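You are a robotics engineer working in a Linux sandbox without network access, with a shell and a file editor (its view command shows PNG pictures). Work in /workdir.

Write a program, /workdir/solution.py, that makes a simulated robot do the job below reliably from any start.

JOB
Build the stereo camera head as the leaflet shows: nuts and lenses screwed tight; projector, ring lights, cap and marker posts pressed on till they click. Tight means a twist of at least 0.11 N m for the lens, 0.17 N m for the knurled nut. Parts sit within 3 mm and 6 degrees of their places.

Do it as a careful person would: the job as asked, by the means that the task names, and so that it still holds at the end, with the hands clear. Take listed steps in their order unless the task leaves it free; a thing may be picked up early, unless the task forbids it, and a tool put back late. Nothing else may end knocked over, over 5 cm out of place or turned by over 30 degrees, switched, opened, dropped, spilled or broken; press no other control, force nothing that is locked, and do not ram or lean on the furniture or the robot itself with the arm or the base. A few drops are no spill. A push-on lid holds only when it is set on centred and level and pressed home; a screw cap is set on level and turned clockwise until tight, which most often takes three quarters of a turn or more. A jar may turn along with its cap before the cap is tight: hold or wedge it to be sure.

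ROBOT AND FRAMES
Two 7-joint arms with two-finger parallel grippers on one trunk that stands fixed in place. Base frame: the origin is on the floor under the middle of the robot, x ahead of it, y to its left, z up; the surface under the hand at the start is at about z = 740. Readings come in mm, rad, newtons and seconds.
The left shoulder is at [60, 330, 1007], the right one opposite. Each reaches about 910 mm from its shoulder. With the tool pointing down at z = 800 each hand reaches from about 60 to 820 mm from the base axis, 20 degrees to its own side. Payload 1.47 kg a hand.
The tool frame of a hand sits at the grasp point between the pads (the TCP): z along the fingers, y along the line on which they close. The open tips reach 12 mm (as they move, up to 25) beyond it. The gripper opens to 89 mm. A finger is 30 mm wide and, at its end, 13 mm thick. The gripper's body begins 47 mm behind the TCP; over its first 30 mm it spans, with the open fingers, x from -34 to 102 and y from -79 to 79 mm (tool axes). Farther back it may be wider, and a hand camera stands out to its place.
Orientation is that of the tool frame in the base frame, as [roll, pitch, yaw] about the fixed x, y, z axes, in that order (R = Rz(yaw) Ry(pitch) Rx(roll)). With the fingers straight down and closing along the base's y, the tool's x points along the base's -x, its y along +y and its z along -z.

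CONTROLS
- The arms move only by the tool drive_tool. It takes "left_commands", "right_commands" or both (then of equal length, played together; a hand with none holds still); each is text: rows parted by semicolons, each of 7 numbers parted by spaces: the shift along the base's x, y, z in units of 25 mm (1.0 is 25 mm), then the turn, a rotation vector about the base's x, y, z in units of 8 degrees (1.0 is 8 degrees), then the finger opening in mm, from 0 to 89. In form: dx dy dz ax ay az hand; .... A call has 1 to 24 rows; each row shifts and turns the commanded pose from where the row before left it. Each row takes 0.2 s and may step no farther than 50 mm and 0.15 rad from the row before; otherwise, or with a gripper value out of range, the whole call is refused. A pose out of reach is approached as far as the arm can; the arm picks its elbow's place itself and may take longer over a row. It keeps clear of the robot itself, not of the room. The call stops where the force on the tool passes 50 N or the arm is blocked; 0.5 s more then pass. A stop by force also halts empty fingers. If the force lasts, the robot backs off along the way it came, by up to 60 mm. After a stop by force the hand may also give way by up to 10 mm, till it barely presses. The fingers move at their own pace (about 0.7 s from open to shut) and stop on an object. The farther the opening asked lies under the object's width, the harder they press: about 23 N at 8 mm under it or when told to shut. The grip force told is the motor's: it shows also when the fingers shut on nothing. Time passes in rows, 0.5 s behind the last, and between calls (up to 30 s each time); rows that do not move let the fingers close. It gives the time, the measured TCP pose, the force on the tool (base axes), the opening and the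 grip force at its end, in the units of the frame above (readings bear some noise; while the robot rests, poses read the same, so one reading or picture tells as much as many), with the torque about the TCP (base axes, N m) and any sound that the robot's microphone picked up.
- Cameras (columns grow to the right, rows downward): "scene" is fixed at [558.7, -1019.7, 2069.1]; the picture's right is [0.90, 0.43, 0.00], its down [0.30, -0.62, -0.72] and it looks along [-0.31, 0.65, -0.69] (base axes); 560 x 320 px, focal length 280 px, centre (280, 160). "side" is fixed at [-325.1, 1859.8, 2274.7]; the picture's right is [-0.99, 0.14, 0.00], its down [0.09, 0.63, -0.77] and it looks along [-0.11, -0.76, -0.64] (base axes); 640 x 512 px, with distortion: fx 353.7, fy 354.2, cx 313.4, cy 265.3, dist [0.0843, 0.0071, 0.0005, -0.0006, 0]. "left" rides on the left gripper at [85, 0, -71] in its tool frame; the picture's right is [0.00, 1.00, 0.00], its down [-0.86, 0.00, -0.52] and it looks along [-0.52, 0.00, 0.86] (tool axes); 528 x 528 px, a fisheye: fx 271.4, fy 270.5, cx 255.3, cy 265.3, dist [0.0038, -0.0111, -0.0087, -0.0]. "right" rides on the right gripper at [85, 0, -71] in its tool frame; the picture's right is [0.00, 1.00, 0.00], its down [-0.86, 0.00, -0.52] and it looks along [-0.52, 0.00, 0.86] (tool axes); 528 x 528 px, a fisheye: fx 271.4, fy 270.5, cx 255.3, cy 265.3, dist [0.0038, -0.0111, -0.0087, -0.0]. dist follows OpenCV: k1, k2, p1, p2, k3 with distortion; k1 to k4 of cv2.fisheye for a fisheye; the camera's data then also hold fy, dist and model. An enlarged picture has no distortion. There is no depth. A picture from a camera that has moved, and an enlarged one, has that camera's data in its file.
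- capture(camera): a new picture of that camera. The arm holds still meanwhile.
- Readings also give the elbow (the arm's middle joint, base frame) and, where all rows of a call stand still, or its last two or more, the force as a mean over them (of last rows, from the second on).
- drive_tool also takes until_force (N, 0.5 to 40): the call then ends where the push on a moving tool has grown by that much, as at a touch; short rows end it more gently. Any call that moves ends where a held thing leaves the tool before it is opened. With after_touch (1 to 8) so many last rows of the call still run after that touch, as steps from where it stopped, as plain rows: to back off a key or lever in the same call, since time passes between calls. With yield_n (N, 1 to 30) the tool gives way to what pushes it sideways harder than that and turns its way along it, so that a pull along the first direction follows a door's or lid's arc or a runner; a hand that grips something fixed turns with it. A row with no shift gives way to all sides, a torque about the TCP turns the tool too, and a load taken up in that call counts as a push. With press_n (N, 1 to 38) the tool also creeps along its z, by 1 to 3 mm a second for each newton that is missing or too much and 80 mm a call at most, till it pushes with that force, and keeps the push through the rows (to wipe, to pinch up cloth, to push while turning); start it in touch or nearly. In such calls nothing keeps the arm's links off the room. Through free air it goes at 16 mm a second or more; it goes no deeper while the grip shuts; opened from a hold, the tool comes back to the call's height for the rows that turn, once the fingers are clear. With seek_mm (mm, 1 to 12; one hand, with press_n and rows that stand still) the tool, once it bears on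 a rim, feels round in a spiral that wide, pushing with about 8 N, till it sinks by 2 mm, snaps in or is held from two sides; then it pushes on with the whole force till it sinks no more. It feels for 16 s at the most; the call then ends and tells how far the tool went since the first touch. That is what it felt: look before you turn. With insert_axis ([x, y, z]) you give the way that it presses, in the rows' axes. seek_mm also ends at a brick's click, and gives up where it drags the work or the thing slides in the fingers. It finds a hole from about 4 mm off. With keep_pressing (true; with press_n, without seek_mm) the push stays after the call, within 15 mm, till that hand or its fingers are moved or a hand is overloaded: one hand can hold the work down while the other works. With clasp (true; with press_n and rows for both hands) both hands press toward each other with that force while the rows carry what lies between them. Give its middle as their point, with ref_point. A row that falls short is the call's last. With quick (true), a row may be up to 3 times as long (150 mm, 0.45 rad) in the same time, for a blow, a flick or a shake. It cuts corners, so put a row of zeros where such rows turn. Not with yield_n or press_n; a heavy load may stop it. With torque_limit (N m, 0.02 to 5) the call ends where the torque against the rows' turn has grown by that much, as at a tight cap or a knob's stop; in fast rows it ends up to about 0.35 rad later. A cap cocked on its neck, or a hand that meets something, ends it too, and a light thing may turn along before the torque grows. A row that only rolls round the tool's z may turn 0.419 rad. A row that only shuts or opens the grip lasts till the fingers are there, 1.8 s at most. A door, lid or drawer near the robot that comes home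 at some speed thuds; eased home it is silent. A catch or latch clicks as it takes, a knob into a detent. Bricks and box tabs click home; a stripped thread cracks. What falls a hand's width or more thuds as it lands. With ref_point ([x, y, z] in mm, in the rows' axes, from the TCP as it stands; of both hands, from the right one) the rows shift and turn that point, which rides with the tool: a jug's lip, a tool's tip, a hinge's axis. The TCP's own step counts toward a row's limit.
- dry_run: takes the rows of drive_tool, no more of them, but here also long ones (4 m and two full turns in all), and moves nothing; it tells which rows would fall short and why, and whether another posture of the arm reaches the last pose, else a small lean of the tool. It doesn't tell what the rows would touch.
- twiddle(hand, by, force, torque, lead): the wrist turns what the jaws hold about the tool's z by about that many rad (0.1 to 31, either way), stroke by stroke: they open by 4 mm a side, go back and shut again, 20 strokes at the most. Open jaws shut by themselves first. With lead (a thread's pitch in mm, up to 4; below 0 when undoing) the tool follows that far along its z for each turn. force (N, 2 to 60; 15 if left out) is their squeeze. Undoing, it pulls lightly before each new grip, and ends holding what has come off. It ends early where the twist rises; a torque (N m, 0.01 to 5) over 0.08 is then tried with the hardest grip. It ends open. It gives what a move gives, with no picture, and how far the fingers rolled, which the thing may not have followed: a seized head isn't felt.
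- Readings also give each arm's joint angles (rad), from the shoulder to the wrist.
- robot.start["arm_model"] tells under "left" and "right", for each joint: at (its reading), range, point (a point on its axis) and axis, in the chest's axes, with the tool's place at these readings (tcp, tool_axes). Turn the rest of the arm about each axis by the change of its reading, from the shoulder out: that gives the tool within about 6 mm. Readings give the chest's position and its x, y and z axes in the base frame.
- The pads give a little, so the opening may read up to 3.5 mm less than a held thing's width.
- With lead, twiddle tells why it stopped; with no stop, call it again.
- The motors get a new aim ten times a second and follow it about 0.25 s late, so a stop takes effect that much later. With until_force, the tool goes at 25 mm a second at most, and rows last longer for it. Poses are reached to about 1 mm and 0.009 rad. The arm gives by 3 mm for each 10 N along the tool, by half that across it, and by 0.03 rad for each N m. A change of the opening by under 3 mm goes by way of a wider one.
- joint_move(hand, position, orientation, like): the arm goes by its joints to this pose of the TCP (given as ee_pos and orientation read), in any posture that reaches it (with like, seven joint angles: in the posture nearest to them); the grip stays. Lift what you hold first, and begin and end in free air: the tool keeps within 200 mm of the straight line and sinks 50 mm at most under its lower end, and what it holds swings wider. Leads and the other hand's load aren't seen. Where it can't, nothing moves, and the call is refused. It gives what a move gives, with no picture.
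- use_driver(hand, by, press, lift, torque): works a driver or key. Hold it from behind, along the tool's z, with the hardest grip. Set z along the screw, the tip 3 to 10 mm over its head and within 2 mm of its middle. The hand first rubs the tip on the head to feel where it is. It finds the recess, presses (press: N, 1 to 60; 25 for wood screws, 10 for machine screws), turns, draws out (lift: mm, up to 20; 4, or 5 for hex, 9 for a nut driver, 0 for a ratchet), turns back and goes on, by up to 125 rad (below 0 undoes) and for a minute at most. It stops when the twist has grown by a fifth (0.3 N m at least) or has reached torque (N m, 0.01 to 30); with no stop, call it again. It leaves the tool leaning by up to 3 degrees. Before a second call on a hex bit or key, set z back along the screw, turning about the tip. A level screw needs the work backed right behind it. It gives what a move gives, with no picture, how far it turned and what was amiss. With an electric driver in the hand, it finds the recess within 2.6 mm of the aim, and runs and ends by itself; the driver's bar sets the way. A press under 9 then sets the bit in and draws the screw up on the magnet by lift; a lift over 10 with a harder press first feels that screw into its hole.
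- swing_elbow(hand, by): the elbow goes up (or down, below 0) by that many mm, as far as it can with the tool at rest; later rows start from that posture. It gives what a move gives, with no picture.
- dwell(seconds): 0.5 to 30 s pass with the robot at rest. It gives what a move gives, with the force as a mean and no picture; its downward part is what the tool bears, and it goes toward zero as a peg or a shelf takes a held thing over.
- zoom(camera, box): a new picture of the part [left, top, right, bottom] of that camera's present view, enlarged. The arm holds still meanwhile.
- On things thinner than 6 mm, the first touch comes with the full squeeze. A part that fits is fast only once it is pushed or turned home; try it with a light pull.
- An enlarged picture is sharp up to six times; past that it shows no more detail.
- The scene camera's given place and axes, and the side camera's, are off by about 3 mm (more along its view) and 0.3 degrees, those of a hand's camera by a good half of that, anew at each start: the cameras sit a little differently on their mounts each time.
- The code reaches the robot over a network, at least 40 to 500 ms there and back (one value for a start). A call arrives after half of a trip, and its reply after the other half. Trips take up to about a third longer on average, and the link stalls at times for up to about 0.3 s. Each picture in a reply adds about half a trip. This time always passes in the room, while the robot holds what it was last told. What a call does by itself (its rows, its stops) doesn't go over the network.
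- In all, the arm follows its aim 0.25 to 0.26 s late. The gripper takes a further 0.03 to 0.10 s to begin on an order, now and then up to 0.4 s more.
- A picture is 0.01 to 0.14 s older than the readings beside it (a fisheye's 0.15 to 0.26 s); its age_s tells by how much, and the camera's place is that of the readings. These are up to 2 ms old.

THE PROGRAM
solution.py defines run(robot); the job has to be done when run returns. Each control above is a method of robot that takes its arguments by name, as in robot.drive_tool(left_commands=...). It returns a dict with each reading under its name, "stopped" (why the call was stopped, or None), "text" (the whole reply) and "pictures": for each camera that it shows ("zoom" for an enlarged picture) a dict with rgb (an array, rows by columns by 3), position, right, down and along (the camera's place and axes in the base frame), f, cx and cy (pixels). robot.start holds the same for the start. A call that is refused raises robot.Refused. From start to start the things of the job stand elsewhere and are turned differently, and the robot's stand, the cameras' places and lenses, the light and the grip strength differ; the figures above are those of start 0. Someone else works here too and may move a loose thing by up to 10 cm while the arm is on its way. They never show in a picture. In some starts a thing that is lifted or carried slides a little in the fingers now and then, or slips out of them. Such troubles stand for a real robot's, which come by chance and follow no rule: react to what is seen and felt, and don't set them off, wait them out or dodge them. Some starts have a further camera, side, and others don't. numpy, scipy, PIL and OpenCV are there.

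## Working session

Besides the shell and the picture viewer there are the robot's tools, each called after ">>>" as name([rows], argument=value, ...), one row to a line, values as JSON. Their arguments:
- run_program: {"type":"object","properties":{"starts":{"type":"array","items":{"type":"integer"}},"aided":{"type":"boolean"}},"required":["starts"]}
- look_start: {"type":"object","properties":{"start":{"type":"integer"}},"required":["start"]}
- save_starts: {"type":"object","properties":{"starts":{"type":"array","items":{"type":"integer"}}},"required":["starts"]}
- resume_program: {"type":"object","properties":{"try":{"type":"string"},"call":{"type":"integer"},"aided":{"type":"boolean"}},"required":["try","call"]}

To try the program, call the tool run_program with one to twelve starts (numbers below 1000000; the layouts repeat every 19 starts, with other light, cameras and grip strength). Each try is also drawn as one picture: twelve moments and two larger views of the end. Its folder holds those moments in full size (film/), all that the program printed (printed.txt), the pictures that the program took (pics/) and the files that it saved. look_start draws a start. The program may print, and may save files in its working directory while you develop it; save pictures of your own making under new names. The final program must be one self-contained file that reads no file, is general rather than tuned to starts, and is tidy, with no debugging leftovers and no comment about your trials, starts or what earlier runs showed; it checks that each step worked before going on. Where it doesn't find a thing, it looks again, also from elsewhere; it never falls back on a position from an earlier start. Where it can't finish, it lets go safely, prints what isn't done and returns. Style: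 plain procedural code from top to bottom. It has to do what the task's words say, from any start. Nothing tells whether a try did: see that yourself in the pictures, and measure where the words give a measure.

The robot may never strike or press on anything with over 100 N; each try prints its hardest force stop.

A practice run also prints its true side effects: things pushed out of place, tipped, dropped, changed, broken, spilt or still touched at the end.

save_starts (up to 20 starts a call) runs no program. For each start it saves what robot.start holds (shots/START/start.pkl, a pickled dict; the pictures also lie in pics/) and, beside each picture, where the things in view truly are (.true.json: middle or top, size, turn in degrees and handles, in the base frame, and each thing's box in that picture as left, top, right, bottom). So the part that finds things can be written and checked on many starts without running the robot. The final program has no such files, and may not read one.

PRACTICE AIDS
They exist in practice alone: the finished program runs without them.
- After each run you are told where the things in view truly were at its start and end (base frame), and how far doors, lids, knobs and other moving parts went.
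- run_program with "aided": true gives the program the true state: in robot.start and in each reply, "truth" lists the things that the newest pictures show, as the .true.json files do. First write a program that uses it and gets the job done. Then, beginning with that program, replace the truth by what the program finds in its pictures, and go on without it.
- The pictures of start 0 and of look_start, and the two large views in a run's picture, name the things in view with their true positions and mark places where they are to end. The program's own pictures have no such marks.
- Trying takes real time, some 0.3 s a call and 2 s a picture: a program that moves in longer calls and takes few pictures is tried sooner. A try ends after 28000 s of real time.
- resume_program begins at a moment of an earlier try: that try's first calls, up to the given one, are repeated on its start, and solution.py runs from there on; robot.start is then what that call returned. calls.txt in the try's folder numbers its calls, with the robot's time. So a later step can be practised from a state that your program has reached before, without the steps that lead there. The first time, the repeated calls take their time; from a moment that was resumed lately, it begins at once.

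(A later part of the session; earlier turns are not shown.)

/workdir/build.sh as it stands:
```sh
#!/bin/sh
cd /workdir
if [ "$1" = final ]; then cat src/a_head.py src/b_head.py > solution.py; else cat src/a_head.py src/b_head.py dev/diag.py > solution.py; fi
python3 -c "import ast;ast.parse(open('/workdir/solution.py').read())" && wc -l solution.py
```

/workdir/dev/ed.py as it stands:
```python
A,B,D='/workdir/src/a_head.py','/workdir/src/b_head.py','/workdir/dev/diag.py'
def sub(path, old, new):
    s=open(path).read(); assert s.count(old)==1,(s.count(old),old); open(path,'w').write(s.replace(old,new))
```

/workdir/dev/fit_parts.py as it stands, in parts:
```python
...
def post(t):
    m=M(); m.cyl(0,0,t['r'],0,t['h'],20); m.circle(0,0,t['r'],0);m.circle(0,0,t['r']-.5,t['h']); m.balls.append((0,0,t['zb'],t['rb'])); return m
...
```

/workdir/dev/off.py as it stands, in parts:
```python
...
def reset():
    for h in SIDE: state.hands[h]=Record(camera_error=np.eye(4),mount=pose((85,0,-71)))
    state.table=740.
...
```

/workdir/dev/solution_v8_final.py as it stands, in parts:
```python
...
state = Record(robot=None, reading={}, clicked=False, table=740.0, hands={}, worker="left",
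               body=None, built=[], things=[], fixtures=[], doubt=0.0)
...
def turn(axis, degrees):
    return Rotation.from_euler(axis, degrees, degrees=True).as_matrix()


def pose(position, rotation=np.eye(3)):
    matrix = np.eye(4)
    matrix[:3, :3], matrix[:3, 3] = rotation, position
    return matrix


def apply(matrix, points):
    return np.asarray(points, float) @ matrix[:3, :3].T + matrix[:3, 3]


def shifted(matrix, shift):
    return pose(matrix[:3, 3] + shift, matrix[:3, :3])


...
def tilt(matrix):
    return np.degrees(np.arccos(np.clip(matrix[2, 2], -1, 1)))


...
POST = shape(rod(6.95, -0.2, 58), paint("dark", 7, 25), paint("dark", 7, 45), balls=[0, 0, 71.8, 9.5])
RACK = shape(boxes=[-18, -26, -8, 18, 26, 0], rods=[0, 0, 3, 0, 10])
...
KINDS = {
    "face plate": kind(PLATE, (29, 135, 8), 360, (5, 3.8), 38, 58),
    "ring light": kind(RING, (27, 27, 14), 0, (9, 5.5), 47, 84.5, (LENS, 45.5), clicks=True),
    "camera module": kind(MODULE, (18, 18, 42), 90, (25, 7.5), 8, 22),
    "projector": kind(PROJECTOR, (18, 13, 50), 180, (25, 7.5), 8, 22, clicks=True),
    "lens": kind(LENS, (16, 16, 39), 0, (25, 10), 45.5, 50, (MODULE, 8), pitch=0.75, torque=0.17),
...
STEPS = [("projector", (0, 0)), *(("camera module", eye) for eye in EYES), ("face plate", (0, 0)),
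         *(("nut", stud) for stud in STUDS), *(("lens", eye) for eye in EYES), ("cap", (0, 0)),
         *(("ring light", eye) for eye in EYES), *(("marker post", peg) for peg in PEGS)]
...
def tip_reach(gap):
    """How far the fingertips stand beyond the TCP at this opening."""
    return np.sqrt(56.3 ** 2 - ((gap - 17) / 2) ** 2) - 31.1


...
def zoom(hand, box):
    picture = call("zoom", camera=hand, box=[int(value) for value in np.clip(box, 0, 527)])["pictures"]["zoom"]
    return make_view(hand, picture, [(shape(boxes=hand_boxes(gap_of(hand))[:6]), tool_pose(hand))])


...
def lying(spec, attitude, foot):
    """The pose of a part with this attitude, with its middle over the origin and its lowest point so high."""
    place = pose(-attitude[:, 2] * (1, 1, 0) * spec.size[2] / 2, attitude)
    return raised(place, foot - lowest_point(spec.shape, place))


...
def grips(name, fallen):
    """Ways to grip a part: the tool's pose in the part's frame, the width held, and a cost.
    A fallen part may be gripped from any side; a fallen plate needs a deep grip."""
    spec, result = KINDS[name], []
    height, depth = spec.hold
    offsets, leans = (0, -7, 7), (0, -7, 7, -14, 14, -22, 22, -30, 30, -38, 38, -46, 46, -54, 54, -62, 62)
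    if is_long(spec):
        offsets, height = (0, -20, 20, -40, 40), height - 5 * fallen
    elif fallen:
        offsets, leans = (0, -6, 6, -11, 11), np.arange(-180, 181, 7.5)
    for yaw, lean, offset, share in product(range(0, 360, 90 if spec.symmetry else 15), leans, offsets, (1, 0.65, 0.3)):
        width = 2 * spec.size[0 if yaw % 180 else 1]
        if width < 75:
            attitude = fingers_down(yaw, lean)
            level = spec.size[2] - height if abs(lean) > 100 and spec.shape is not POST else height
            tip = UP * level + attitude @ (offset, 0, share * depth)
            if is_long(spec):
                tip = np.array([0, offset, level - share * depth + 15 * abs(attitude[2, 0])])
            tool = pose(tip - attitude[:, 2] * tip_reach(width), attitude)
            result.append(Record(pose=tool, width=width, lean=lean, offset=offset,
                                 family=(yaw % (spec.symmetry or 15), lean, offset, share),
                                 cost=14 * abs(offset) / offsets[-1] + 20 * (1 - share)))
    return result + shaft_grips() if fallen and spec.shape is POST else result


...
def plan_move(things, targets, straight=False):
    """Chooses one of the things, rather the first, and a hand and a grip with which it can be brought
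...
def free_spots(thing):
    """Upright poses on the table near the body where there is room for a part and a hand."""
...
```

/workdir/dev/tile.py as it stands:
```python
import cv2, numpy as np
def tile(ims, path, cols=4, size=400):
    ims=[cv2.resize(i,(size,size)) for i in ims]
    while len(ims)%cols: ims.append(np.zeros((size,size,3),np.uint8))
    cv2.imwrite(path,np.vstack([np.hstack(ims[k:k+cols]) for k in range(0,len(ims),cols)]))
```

View /workdir/runs/035_start315/film.png

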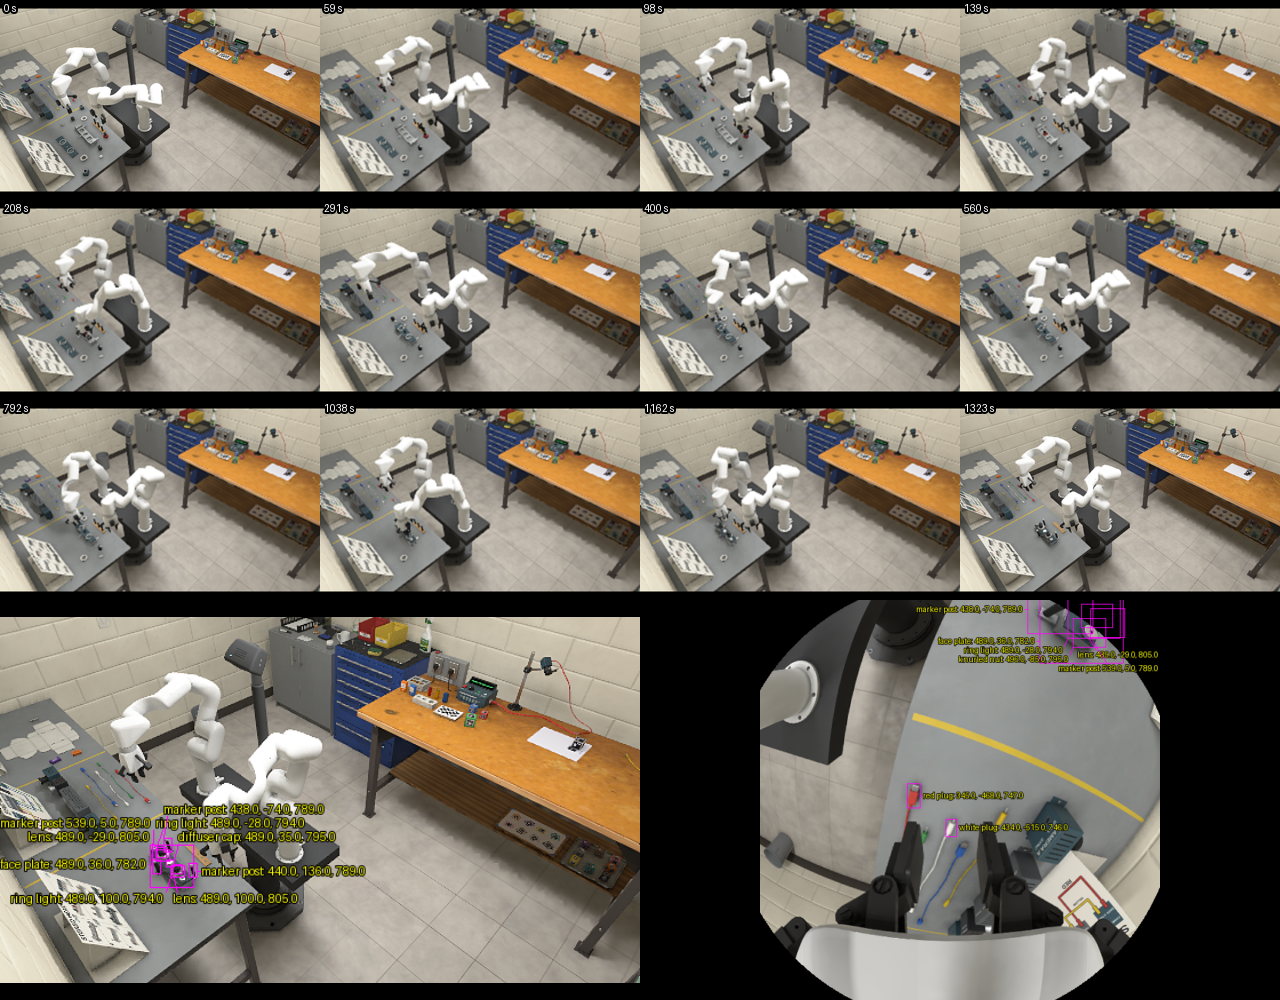

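```bash
cd /workdir; cat > dev/chk.py <<'E'
import numpy as np
# order: plate, module+, module-, projector, cap, lens+, ring+, nut+, lens-, ring-, nut-, post(-50,100), post(-50,-110), post(50,-30)
M=np.array([(0,0),(0,64),(0,-64),(0,0),(0,0),(0,64),(0,64),(8,120.3),(0,-64),(0,-64),(8,-120.3),(-50,100),(-50,-110),(50,-30)],float)
def check(n,s):
    P=np.array(s.split(),float).reshape(-1,2); a,b=M-M.mean(0),P-P.mean(0)
    t=np.arctan2((a[:,0]*b[:,1]-a[:,1]*b[:,0]).sum(),(a*b).sum()); R=np.array([[np.cos(t),-np.sin(t)],[np.sin(t),np.cos(t)]])
    print(n,'body turned',round(np.degrees(t),1),'worst offset mm',np.linalg.norm(a@R.T-b,axis=1).max().round(1))
if __name__=='__main__':
  for n,s in {314:"446 -16 445 49 446 -79 446 -15 446 -15 445 49 446 48 453 105 446 -79 447 -80 454 -135 395 85 396 -125 496 -45",
315:"489 36 489 100 489 -29 489 35 489 35 489 100 489 100 498 155 489 -29 489 -28 496 -85 440 136 438 -74 539 5",
316:"544 36 546 101 542 -27 544 37 544 37 546 101 545 100 555 157 542 -27 542 -28 549 -83 496 138 491 -72 593 6",
317:"545 41 543 105 544 -23 544 41 544 41 543 105 544 105 551 161 544 -23 545 -23 553 -79 493 140 495 -70 594 11",
318:"544 -13 545 52 543 -76 544 -12 544 -12 545 52 545 51 553 108 543 -76 542 -77 550 -132 495 89 492 -121 593 -43",
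319:"543 39 544 103 542 -25 543 39 543 39 544 103 544 103 553 159 542 -25 543 -25 549 -81 495 140 492 -70 593 9",
320:"590 -18 588 46 592 -82 590 -18 590 -18 588 46 587 46 594 102 592 -82 592 -82 601 -138 537 80 543 -130 641 -47",
321:"595 40 594 104 594 -24 594 40 594 40 594 104 594 104 602 160 594 -24 595 -24 602 -80 544 140 544 -70 644 10",
322:"491 -108 490 -45 493 -172 491 -108 491 -108 490 -45 489 -44 496 12 493 -172 493 -172 502 -228 439 -10 444 -219 542 -137",
323:"592 -13 591 52 592 -76 591 -12 591 -12 591 52 591 51 599 108 592 -76 592 -77 600 -132 541 88 542 -122 642 -42"}.items(): check(n,s)
E
python3 dev/chk.py; grep -n "dwell" runs/035_start315/calls.txt; awk '$2>240 && $2<720 {printf "%s:%s:%s ", $1,int($2),substr($4,1,2)}' runs/035_start315/calls.txt | fold -w 200; ls runs/035_start315/pics | sed -n 1,6p
```

```text
314 body turned 0.3 worst offset mm 1.2
315 body turned -0.4 worst offset mm 0.8
316 body turned -1.5 worst offset mm 0.9
317 body turned 0.5 worst offset mm 1.0
318 body turned -0.9 worst offset mm 1.1
319 body turned -0.8 worst offset mm 0.8
320 body turned 1.8 worst offset mm 0.9
321 body turned 0.0 worst offset mm 0.9
322 body turned 1.4 worst offset mm 0.9
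323 body turned 0.3 worst offset mm 0.9
129:129 258.9 s dwell
118:242:dr 119:243:dr 120:244:zo 121:246:dr 122:246:zo 123:248:dr 124:249:dr 125:250:dr 126:252:dr 127:253:dr 128:256:dr 129:258:dw 130:260:dr 131:263:dr 132:264:dr 133:267:dr 134:270:dr 135:271:zo 13
6:271:zo 137:271:zo 138:272:zo 139:275:dr 140:277:dr 141:277:zo 142:278:zo 143:278:zo 144:279:zo 145:291:dr 146:293:dr 147:294:zo 148:297:dr 149:297:zo 150:301:dr 151:301:zo 152:326:dr 153:327:dr 154:
327:zo 155:330:dr 156:330:zo 157:332:dr 158:333:dr 159:335:dr 160:337:dr 161:338:dr 162:341:dr 163:342:dr 164:345:dr 165:346:zo 166:346:zo 167:346:zo 168:347:zo 169:350:dr 170:352:dr 171:353:zo 172:35
3:zo 173:354:zo 174:354:zo 175:366:dr 176:368:dr 177:368:zo 178:372:dr 179:372:zo 180:376:dr 181:376:zo 182:400:dr 183:401:dr 184:402:zo 185:404:dr 186:404:zo 187:406:dr 188:408:dr 189:409:dr 190:411:
dr 191:412:dr 192:415:dr 193:416:dr 194:419:dr 195:420:zo 196:420:zo 197:420:zo 198:421:zo 199:424:dr 200:426:dr 201:427:zo 202:427:zo 203:427:zo 204:428:zo 205:439:dr 206:441:dr 207:442:zo 208:445:dr
 209:446:zo 210:450:dr 211:450:zo 212:470:dr 213:471:zo 214:473:dr 215:473:zo 216:475:dr 217:476:dr 218:478:dr 219:479:dr 220:481:dr 221:483:dr 222:484:dr 223:490:dr 224:493:dr 225:496:dr 226:500:jo 2
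27:503:dr 228:503:zo 229:503:zo 230:504:zo 231:504:zo 232:507:dr 233:510:dr 234:510:zo 235:510:zo 236:511:zo 237:511:zo 238:523:dr 239:526:dr 240:526:zo 241:530:dr 242:530:zo 243:534:dr 244:534:zo 245
:559:dr 246:559:zo 247:562:dr 248:562:zo 249:564:dr 250:565:dr 251:566:dr 252:568:dr 253:569:dr 254:573:dr 255:574:dr 256:578:dr 257:579:dr 258:581:dr 259:582:dr 260:588:dr 261:590:dr 262:594:dr 263:5
94:zo 264:598:dr 265:598:zo 266:602:dr 267:602:zo 268:638:dr 269:640:dr 270:641:zo 271:643:dr 272:643:zo 273:646:dr 274:647:dr 275:648:dr 276:649:dr 277:651:dr 278:655:dr 279:657:dr 280:660:dr 281:661
:dr 282:663:dr 283:667:dr 284:667:zo 285:671:dr 286:671:zo 287:675:dr 288:675:zo 289:688:dr 290:688:zo 291:690:dr 292:691:zo 293:692:dr 294:693:dr 295:695:dr 296:696:dr 297:698:dr 298:701:dr 299:702:d
r 300:703:zo 301:703:zo 302:705:dr 303:706:dr 304:708:dr 305:709:dr 306:711:dr 307:712:dr 308:714:dr 309:714:zo 310:718:dr 000_left.json
000_left.png
000_right.json
000_right.png
000_scene.json
000_scene.png
```

```bash
cd /workdir; cat > dev/pics4.py <<'E'
import sys,glob,os,cv2,numpy as np
run=sys.argv[1]; ns=list(map(int,sys.argv[2].split(','))); d='/workdir/runs/'+run
Z=[int(l.split()[0]) for l in open(d+'/calls.txt') if l.split()[-1]=='zoom']
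F=sorted(glob.glob(d+'/pics/*_zoom.png'),key=lambda f:int(os.path.basename(f).split('_')[0]))
ims=[]
for n in ns:
    im=cv2.resize(cv2.imread(F[Z.index(n)]),(380,380)); cv2.putText(im,str(n),(5,20),0,0.7,(0,255,255),2); ims.append(im)
while len(ims)%4: ims.append(0*ims[0])
cv2.imwrite('/workdir/v/a.png',np.vstack([np.hstack(ims[i:i+4]) for i in range(0,len(ims),4)]))
E
python3 dev/pics4.py 035_start315 147,149,154,156,177,179,184,186,207,213,215,248
```

```text
(no output)
```

View /workdir/v/a.png

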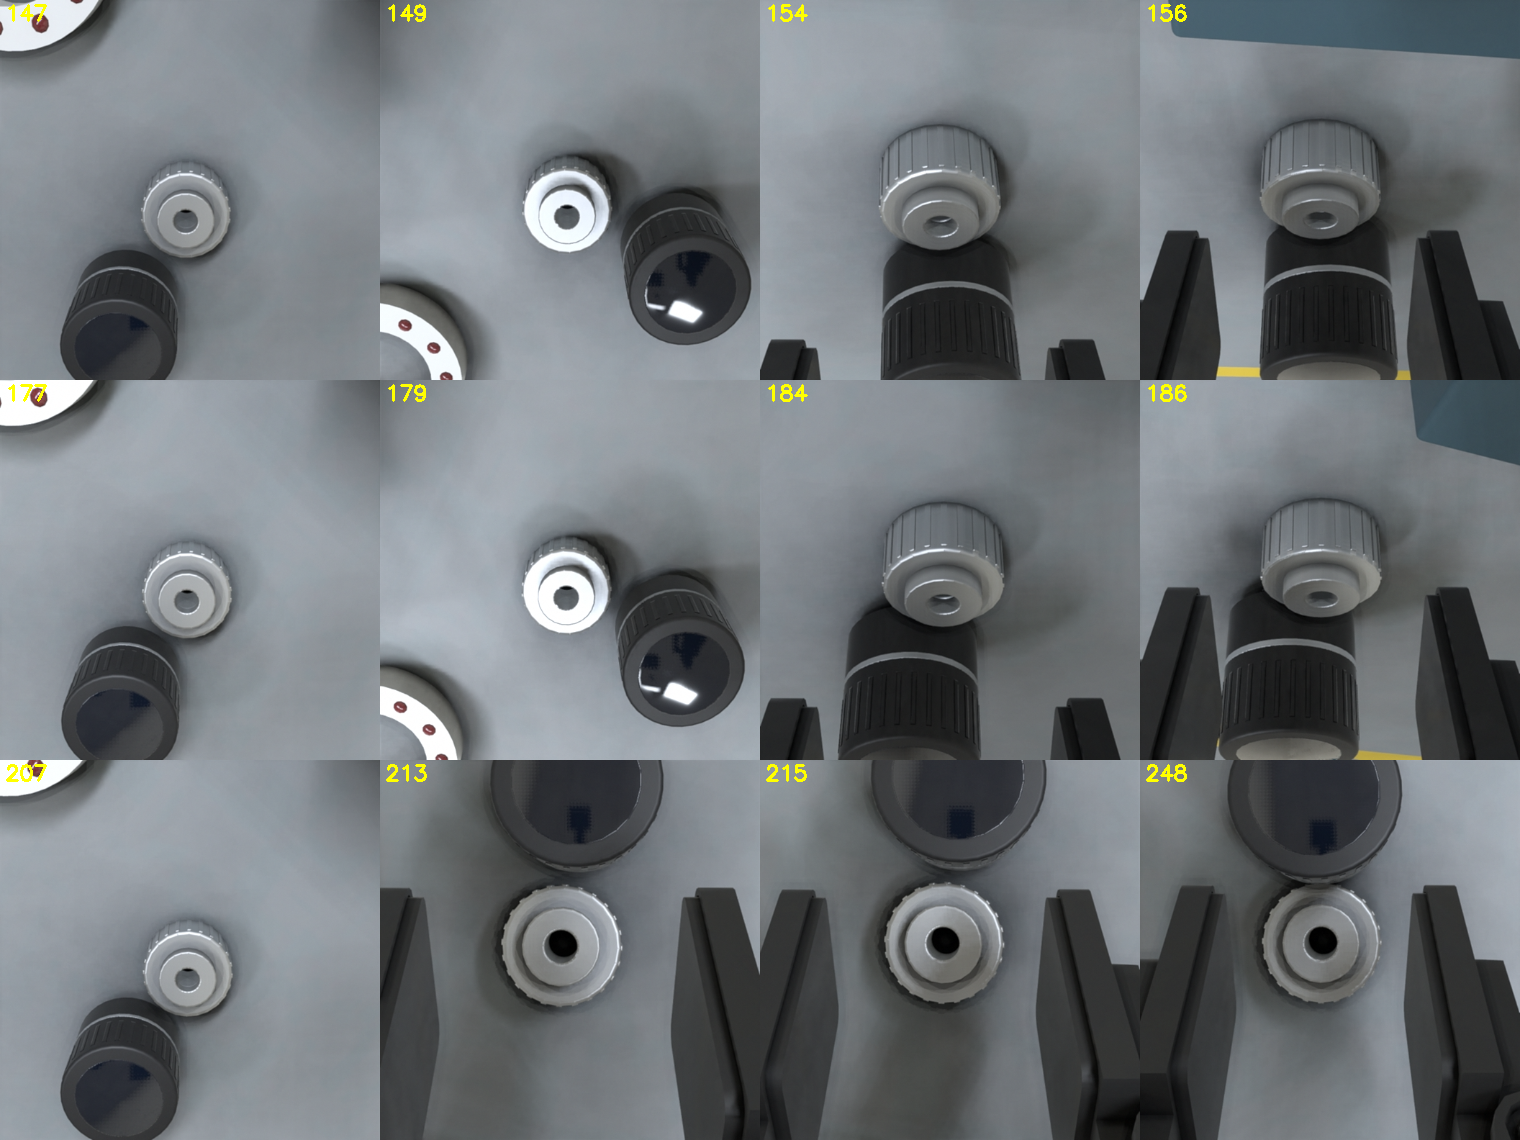

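```bash
cd /workdir; cat > solution.py <<'E'
import numpy as np
def run(robot):
    r = robot.start
    print(r["right_ee_pos"], np.degrees(r["right_orientation"]).round(), r["right_finger_gap"], r["right_finger_force"], r["right_contact_force"], r.get("stopped"))
    z = robot.zoom(camera="right", box=[150, 230, 360, 440])
    print([(t["name"][:6], t["centre"], t["tilt"]) for t in z.get("truth") or []])
    robot.capture(camera="right")
E
```

```text
(no output)
```

>>> resume_program(try="035_start315", call=159, aided=true)

```text
start 315: the program ran to its end; ended at 333 s after 2 calls; force stops 0; side effects: none; picture: runs/036_start315/film.png
truly, at the start (base frame, mm): face plate middle [669.0, 28.0, 744.0], turned -87.0 degrees; camera module middle [680.0, 367.0, 761.0], turned 46.0 degrees; camera module middle [344.0, -295.0, 761.0], turned -12.0 degrees; dot projector middle [378.0, 177.0, 765.0], turned 28.0 degrees; diffuser cap middle [308.0, -130.0, 746.0], turned -133.0 degrees; lens middle [484.0, 252.0, 759.0], turned -85.0 degrees; ring light middle [624.0, 235.0, 747.0], turned 94.0 degrees; knurled nut middle [522.0, 322.0, 748.0], turned 25.0 degrees; lens middle [485.0, -212.0, 759.0], turned -57.0 degrees; ring light middle [403.0, -151.0, 747.0], turned -90.0 degrees; knurled nut middle [585.0, -226.0, 748.0], turned 49.0 degrees; marker post middle [360.0, 100.0, 789.0], turned 90.0 degrees; marker post middle [360.0, 40.0, 789.0], turned 90.0 degrees; marker post middle [360.0, -20.0, 789.0], turned 90.0 degrees; stereo head body middle [495.0, 40.0, 767.0], turned -90.0 degrees; leaflet middle [851.0, 115.0, 873.0], turned -89.0 degrees
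truly, at the end (base frame, mm): face plate middle [493.0, 35.0, 782.0], turned -90.0 degrees; camera module middle [493.0, 100.0, 769.0], turned 0.0 degrees; camera module middle [493.0, -28.0, 769.0], turned 0.0 degrees; dot projector middle [493.0, 36.0, 773.0], turned 90.0 degrees; diffuser cap middle [308.0, -130.0, 746.0], turned -133.0 degrees; lens middle [484.0, 252.0, 759.0], turned -85.0 degrees; ring light middle [624.0, 235.0, 747.0], turned 94.0 degrees; knurled nut middle [522.0, 322.0, 748.0], turned 25.0 degrees; lens middle [485.0, -212.0, 759.0], turned -57.0 degrees; ring light middle [403.0, -151.0, 747.0], turned -90.0 degrees; knurled nut middle [572.0, -147.0, 752.0], turned 71.0 degrees; marker post middle [360.0, 100.0, 789.0], turned 90.0 degrees; marker post middle [360.0, 40.0, 789.0], turned 90.0 degrees; marker post middle [360.0, -20.0, 789.0], turned 90.0 degrees; stereo head body middle [493.0, 36.0, 767.0], turned -90.0 degrees; yellow plug middle [522.0, -458.0, 746.0], turned 0.0 degrees
[482.4, -160.2, 776.3] [-178.   24.   98.] 14.2 0.0 [1.0, -0.6, -0.7] None
[('face p', [493.0, 35.0, 782.0], 0), ('camera', [493.0, 100.0, 769.0], 0), ('camera', [493.0, -28.0, 769.0], 0), ('dot pr', [493.0, 36.0, 773.0], 0), ('diffus', [308.0, -130.0, 746.0], 0), ('lens', [484.0, 252.0, 759.0], 0), ('ring l', [624.0, 235.0, 747.0], 0), ('knurle', [522.0, 322.0, 748.0], 0), ('lens', [485.0, -212.0, 759.0], 0), ('ring l', [403.0, -151.0, 747.0], 0), ('knurle', [572.0, -147.0, 752.0], 90), ('marker', [360.0, 100.0, 789.0], 0), ('marker', [360.0, 40.0, 789.0], 0), ('marker', [360.0, -20.0, 789.0], 0), ('stereo', [493.0, 36.0, 767.0], 0), ('yellow', [522.0, -458.0, 746.0], 90)]
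```

```bash
cd /workdir; export OMP_NUM_THREADS=1 OPENBLAS_NUM_THREADS=1; cp dev/solution_v8_final.py solution.py; python3 - <<'E'
exec(open('/workdir/dev/ed.py').read())
sub(B, '''    A fallen part may be gripped from any side; a fallen plate needs a deep grip."""
    spec, result = KINDS[name], []
    height, depth = spec.hold
''', '''    A fallen part may be gripped from any side, but not by the narrow foot with its thread;
    a fallen plate needs a deep grip."""
    spec, result = KINDS[name], []
    height, depth = spec.hold
    from_below = spec.size[2] - height + 4 * bool(spec.pitch)
''')
sub(B, "level = spec.size[2] - height if abs(lean) > 100 and spec.shape is not POST else height", "level = from_below if abs(lean) > 100 and spec.shape is not POST else height")
E
cat > dev/t61.py <<'E'
exec(open('/workdir/dev/off.py').read())
reset(); state.reading={'chest position':[0,0,1007.]}
state.body=pose((493,36,740)); state.built=STEPS[:4]; state.fixtures=[(RACK,pose((360,y,748))) for y in (100,40,-20)]
rng=np.random.default_rng(1)
for name in ('nut','lens'):
  for k in range(7):
    spec=KINDS[name]; xy=(484,-177) if k==0 else (rng.uniform(380,700),rng.choice([-1,1])*rng.uniform(190,350))
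    th=Record(name=name,pose=shifted(lying(spec,turn('y',180),740),(*xy,0)),fast=False)
    state.things=[th,*(Record(name='marker post',pose=pose((360,y,748))) for y in (100,40,-20))]+([Record(name='lens',pose=pose((485,-212,740)))] if k==0 and name=='nut' else [])
    t=time.time(); p=plan_move([th],free_spots(th))
    if p:
        tool=th.pose@p.grip.pose; tip=apply(tool,(0,0,tip_reach(p.grip.width)))
        print(name,np.round(xy),p.hand,round(p.cost),[float(x) for x in p.grip.family],'tip z',round(tip[2]-740,1),'-> tilt',round(tilt(p.target)),round(time.time()-t))
    else: print(name,xy,None)
E
timeout 500 python3 dev/t61.py
```

```text
nut [ 484 -177] right 417 [0.0, 180.0, 0.0, 1.0] tip z 0.7 -> tilt 180 10
nut [544. 213.] left 272 [0.0, -120.0, 11.0, 0.3] tip z 15.6 -> tilt 90 6
nut [684. 240.] left 271 [0.0, -120.0, 11.0, 0.3] tip z 15.6 -> tilt 90 7
nut [ 515. -255.] right 266 [0.0, -120.0, 11.0, 0.3] tip z 15.6 -> tilt 90 7
nut [556. 194.] left 272 [0.0, -120.0, 11.0, 0.3] tip z 15.6 -> tilt 90 7
nut [621. 243.] left 272 [0.0, -120.0, 11.0, 0.3] tip z 15.6 -> tilt 90 5
nut [632. 239.] left 272 [0.0, -120.0, 11.0, 0.3] tip z 15.6 -> tilt 90 6
lens [ 484 -177] right 204 [0.0, -120.0, 0.0, 0.65] tip z 17.5 -> tilt 90 20
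lens [525. 254.] left 206 [0.0, 135.0, 0.0, 0.65] tip z 16.2 -> tilt 90 8
lens [ 445. -232.] right 204 [0.0, -120.0, 0.0, 0.65] tip z 17.5 -> tilt 90 13
lens [ 620. -268.] right 204 [0.0, -120.0, 0.0, 0.65] tip z 17.5 -> tilt 90 13
lens [ 694. -344.] right 204 [0.0, -120.0, 0.0, 0.65] tip z 17.5 -> tilt 90 13
lens [ 612. -234.] right 204 [0.0, -120.0, 0.0, 0.65] tip z 17.5 -> tilt 90 15
lens [431. 345.] left 206 [0.0, 135.0, 0.0, 0.65] tip z 16.2 -> tilt 90 11
```

```bash
cd /workdir; ./build.sh
```

```text
1860 solution.py
```

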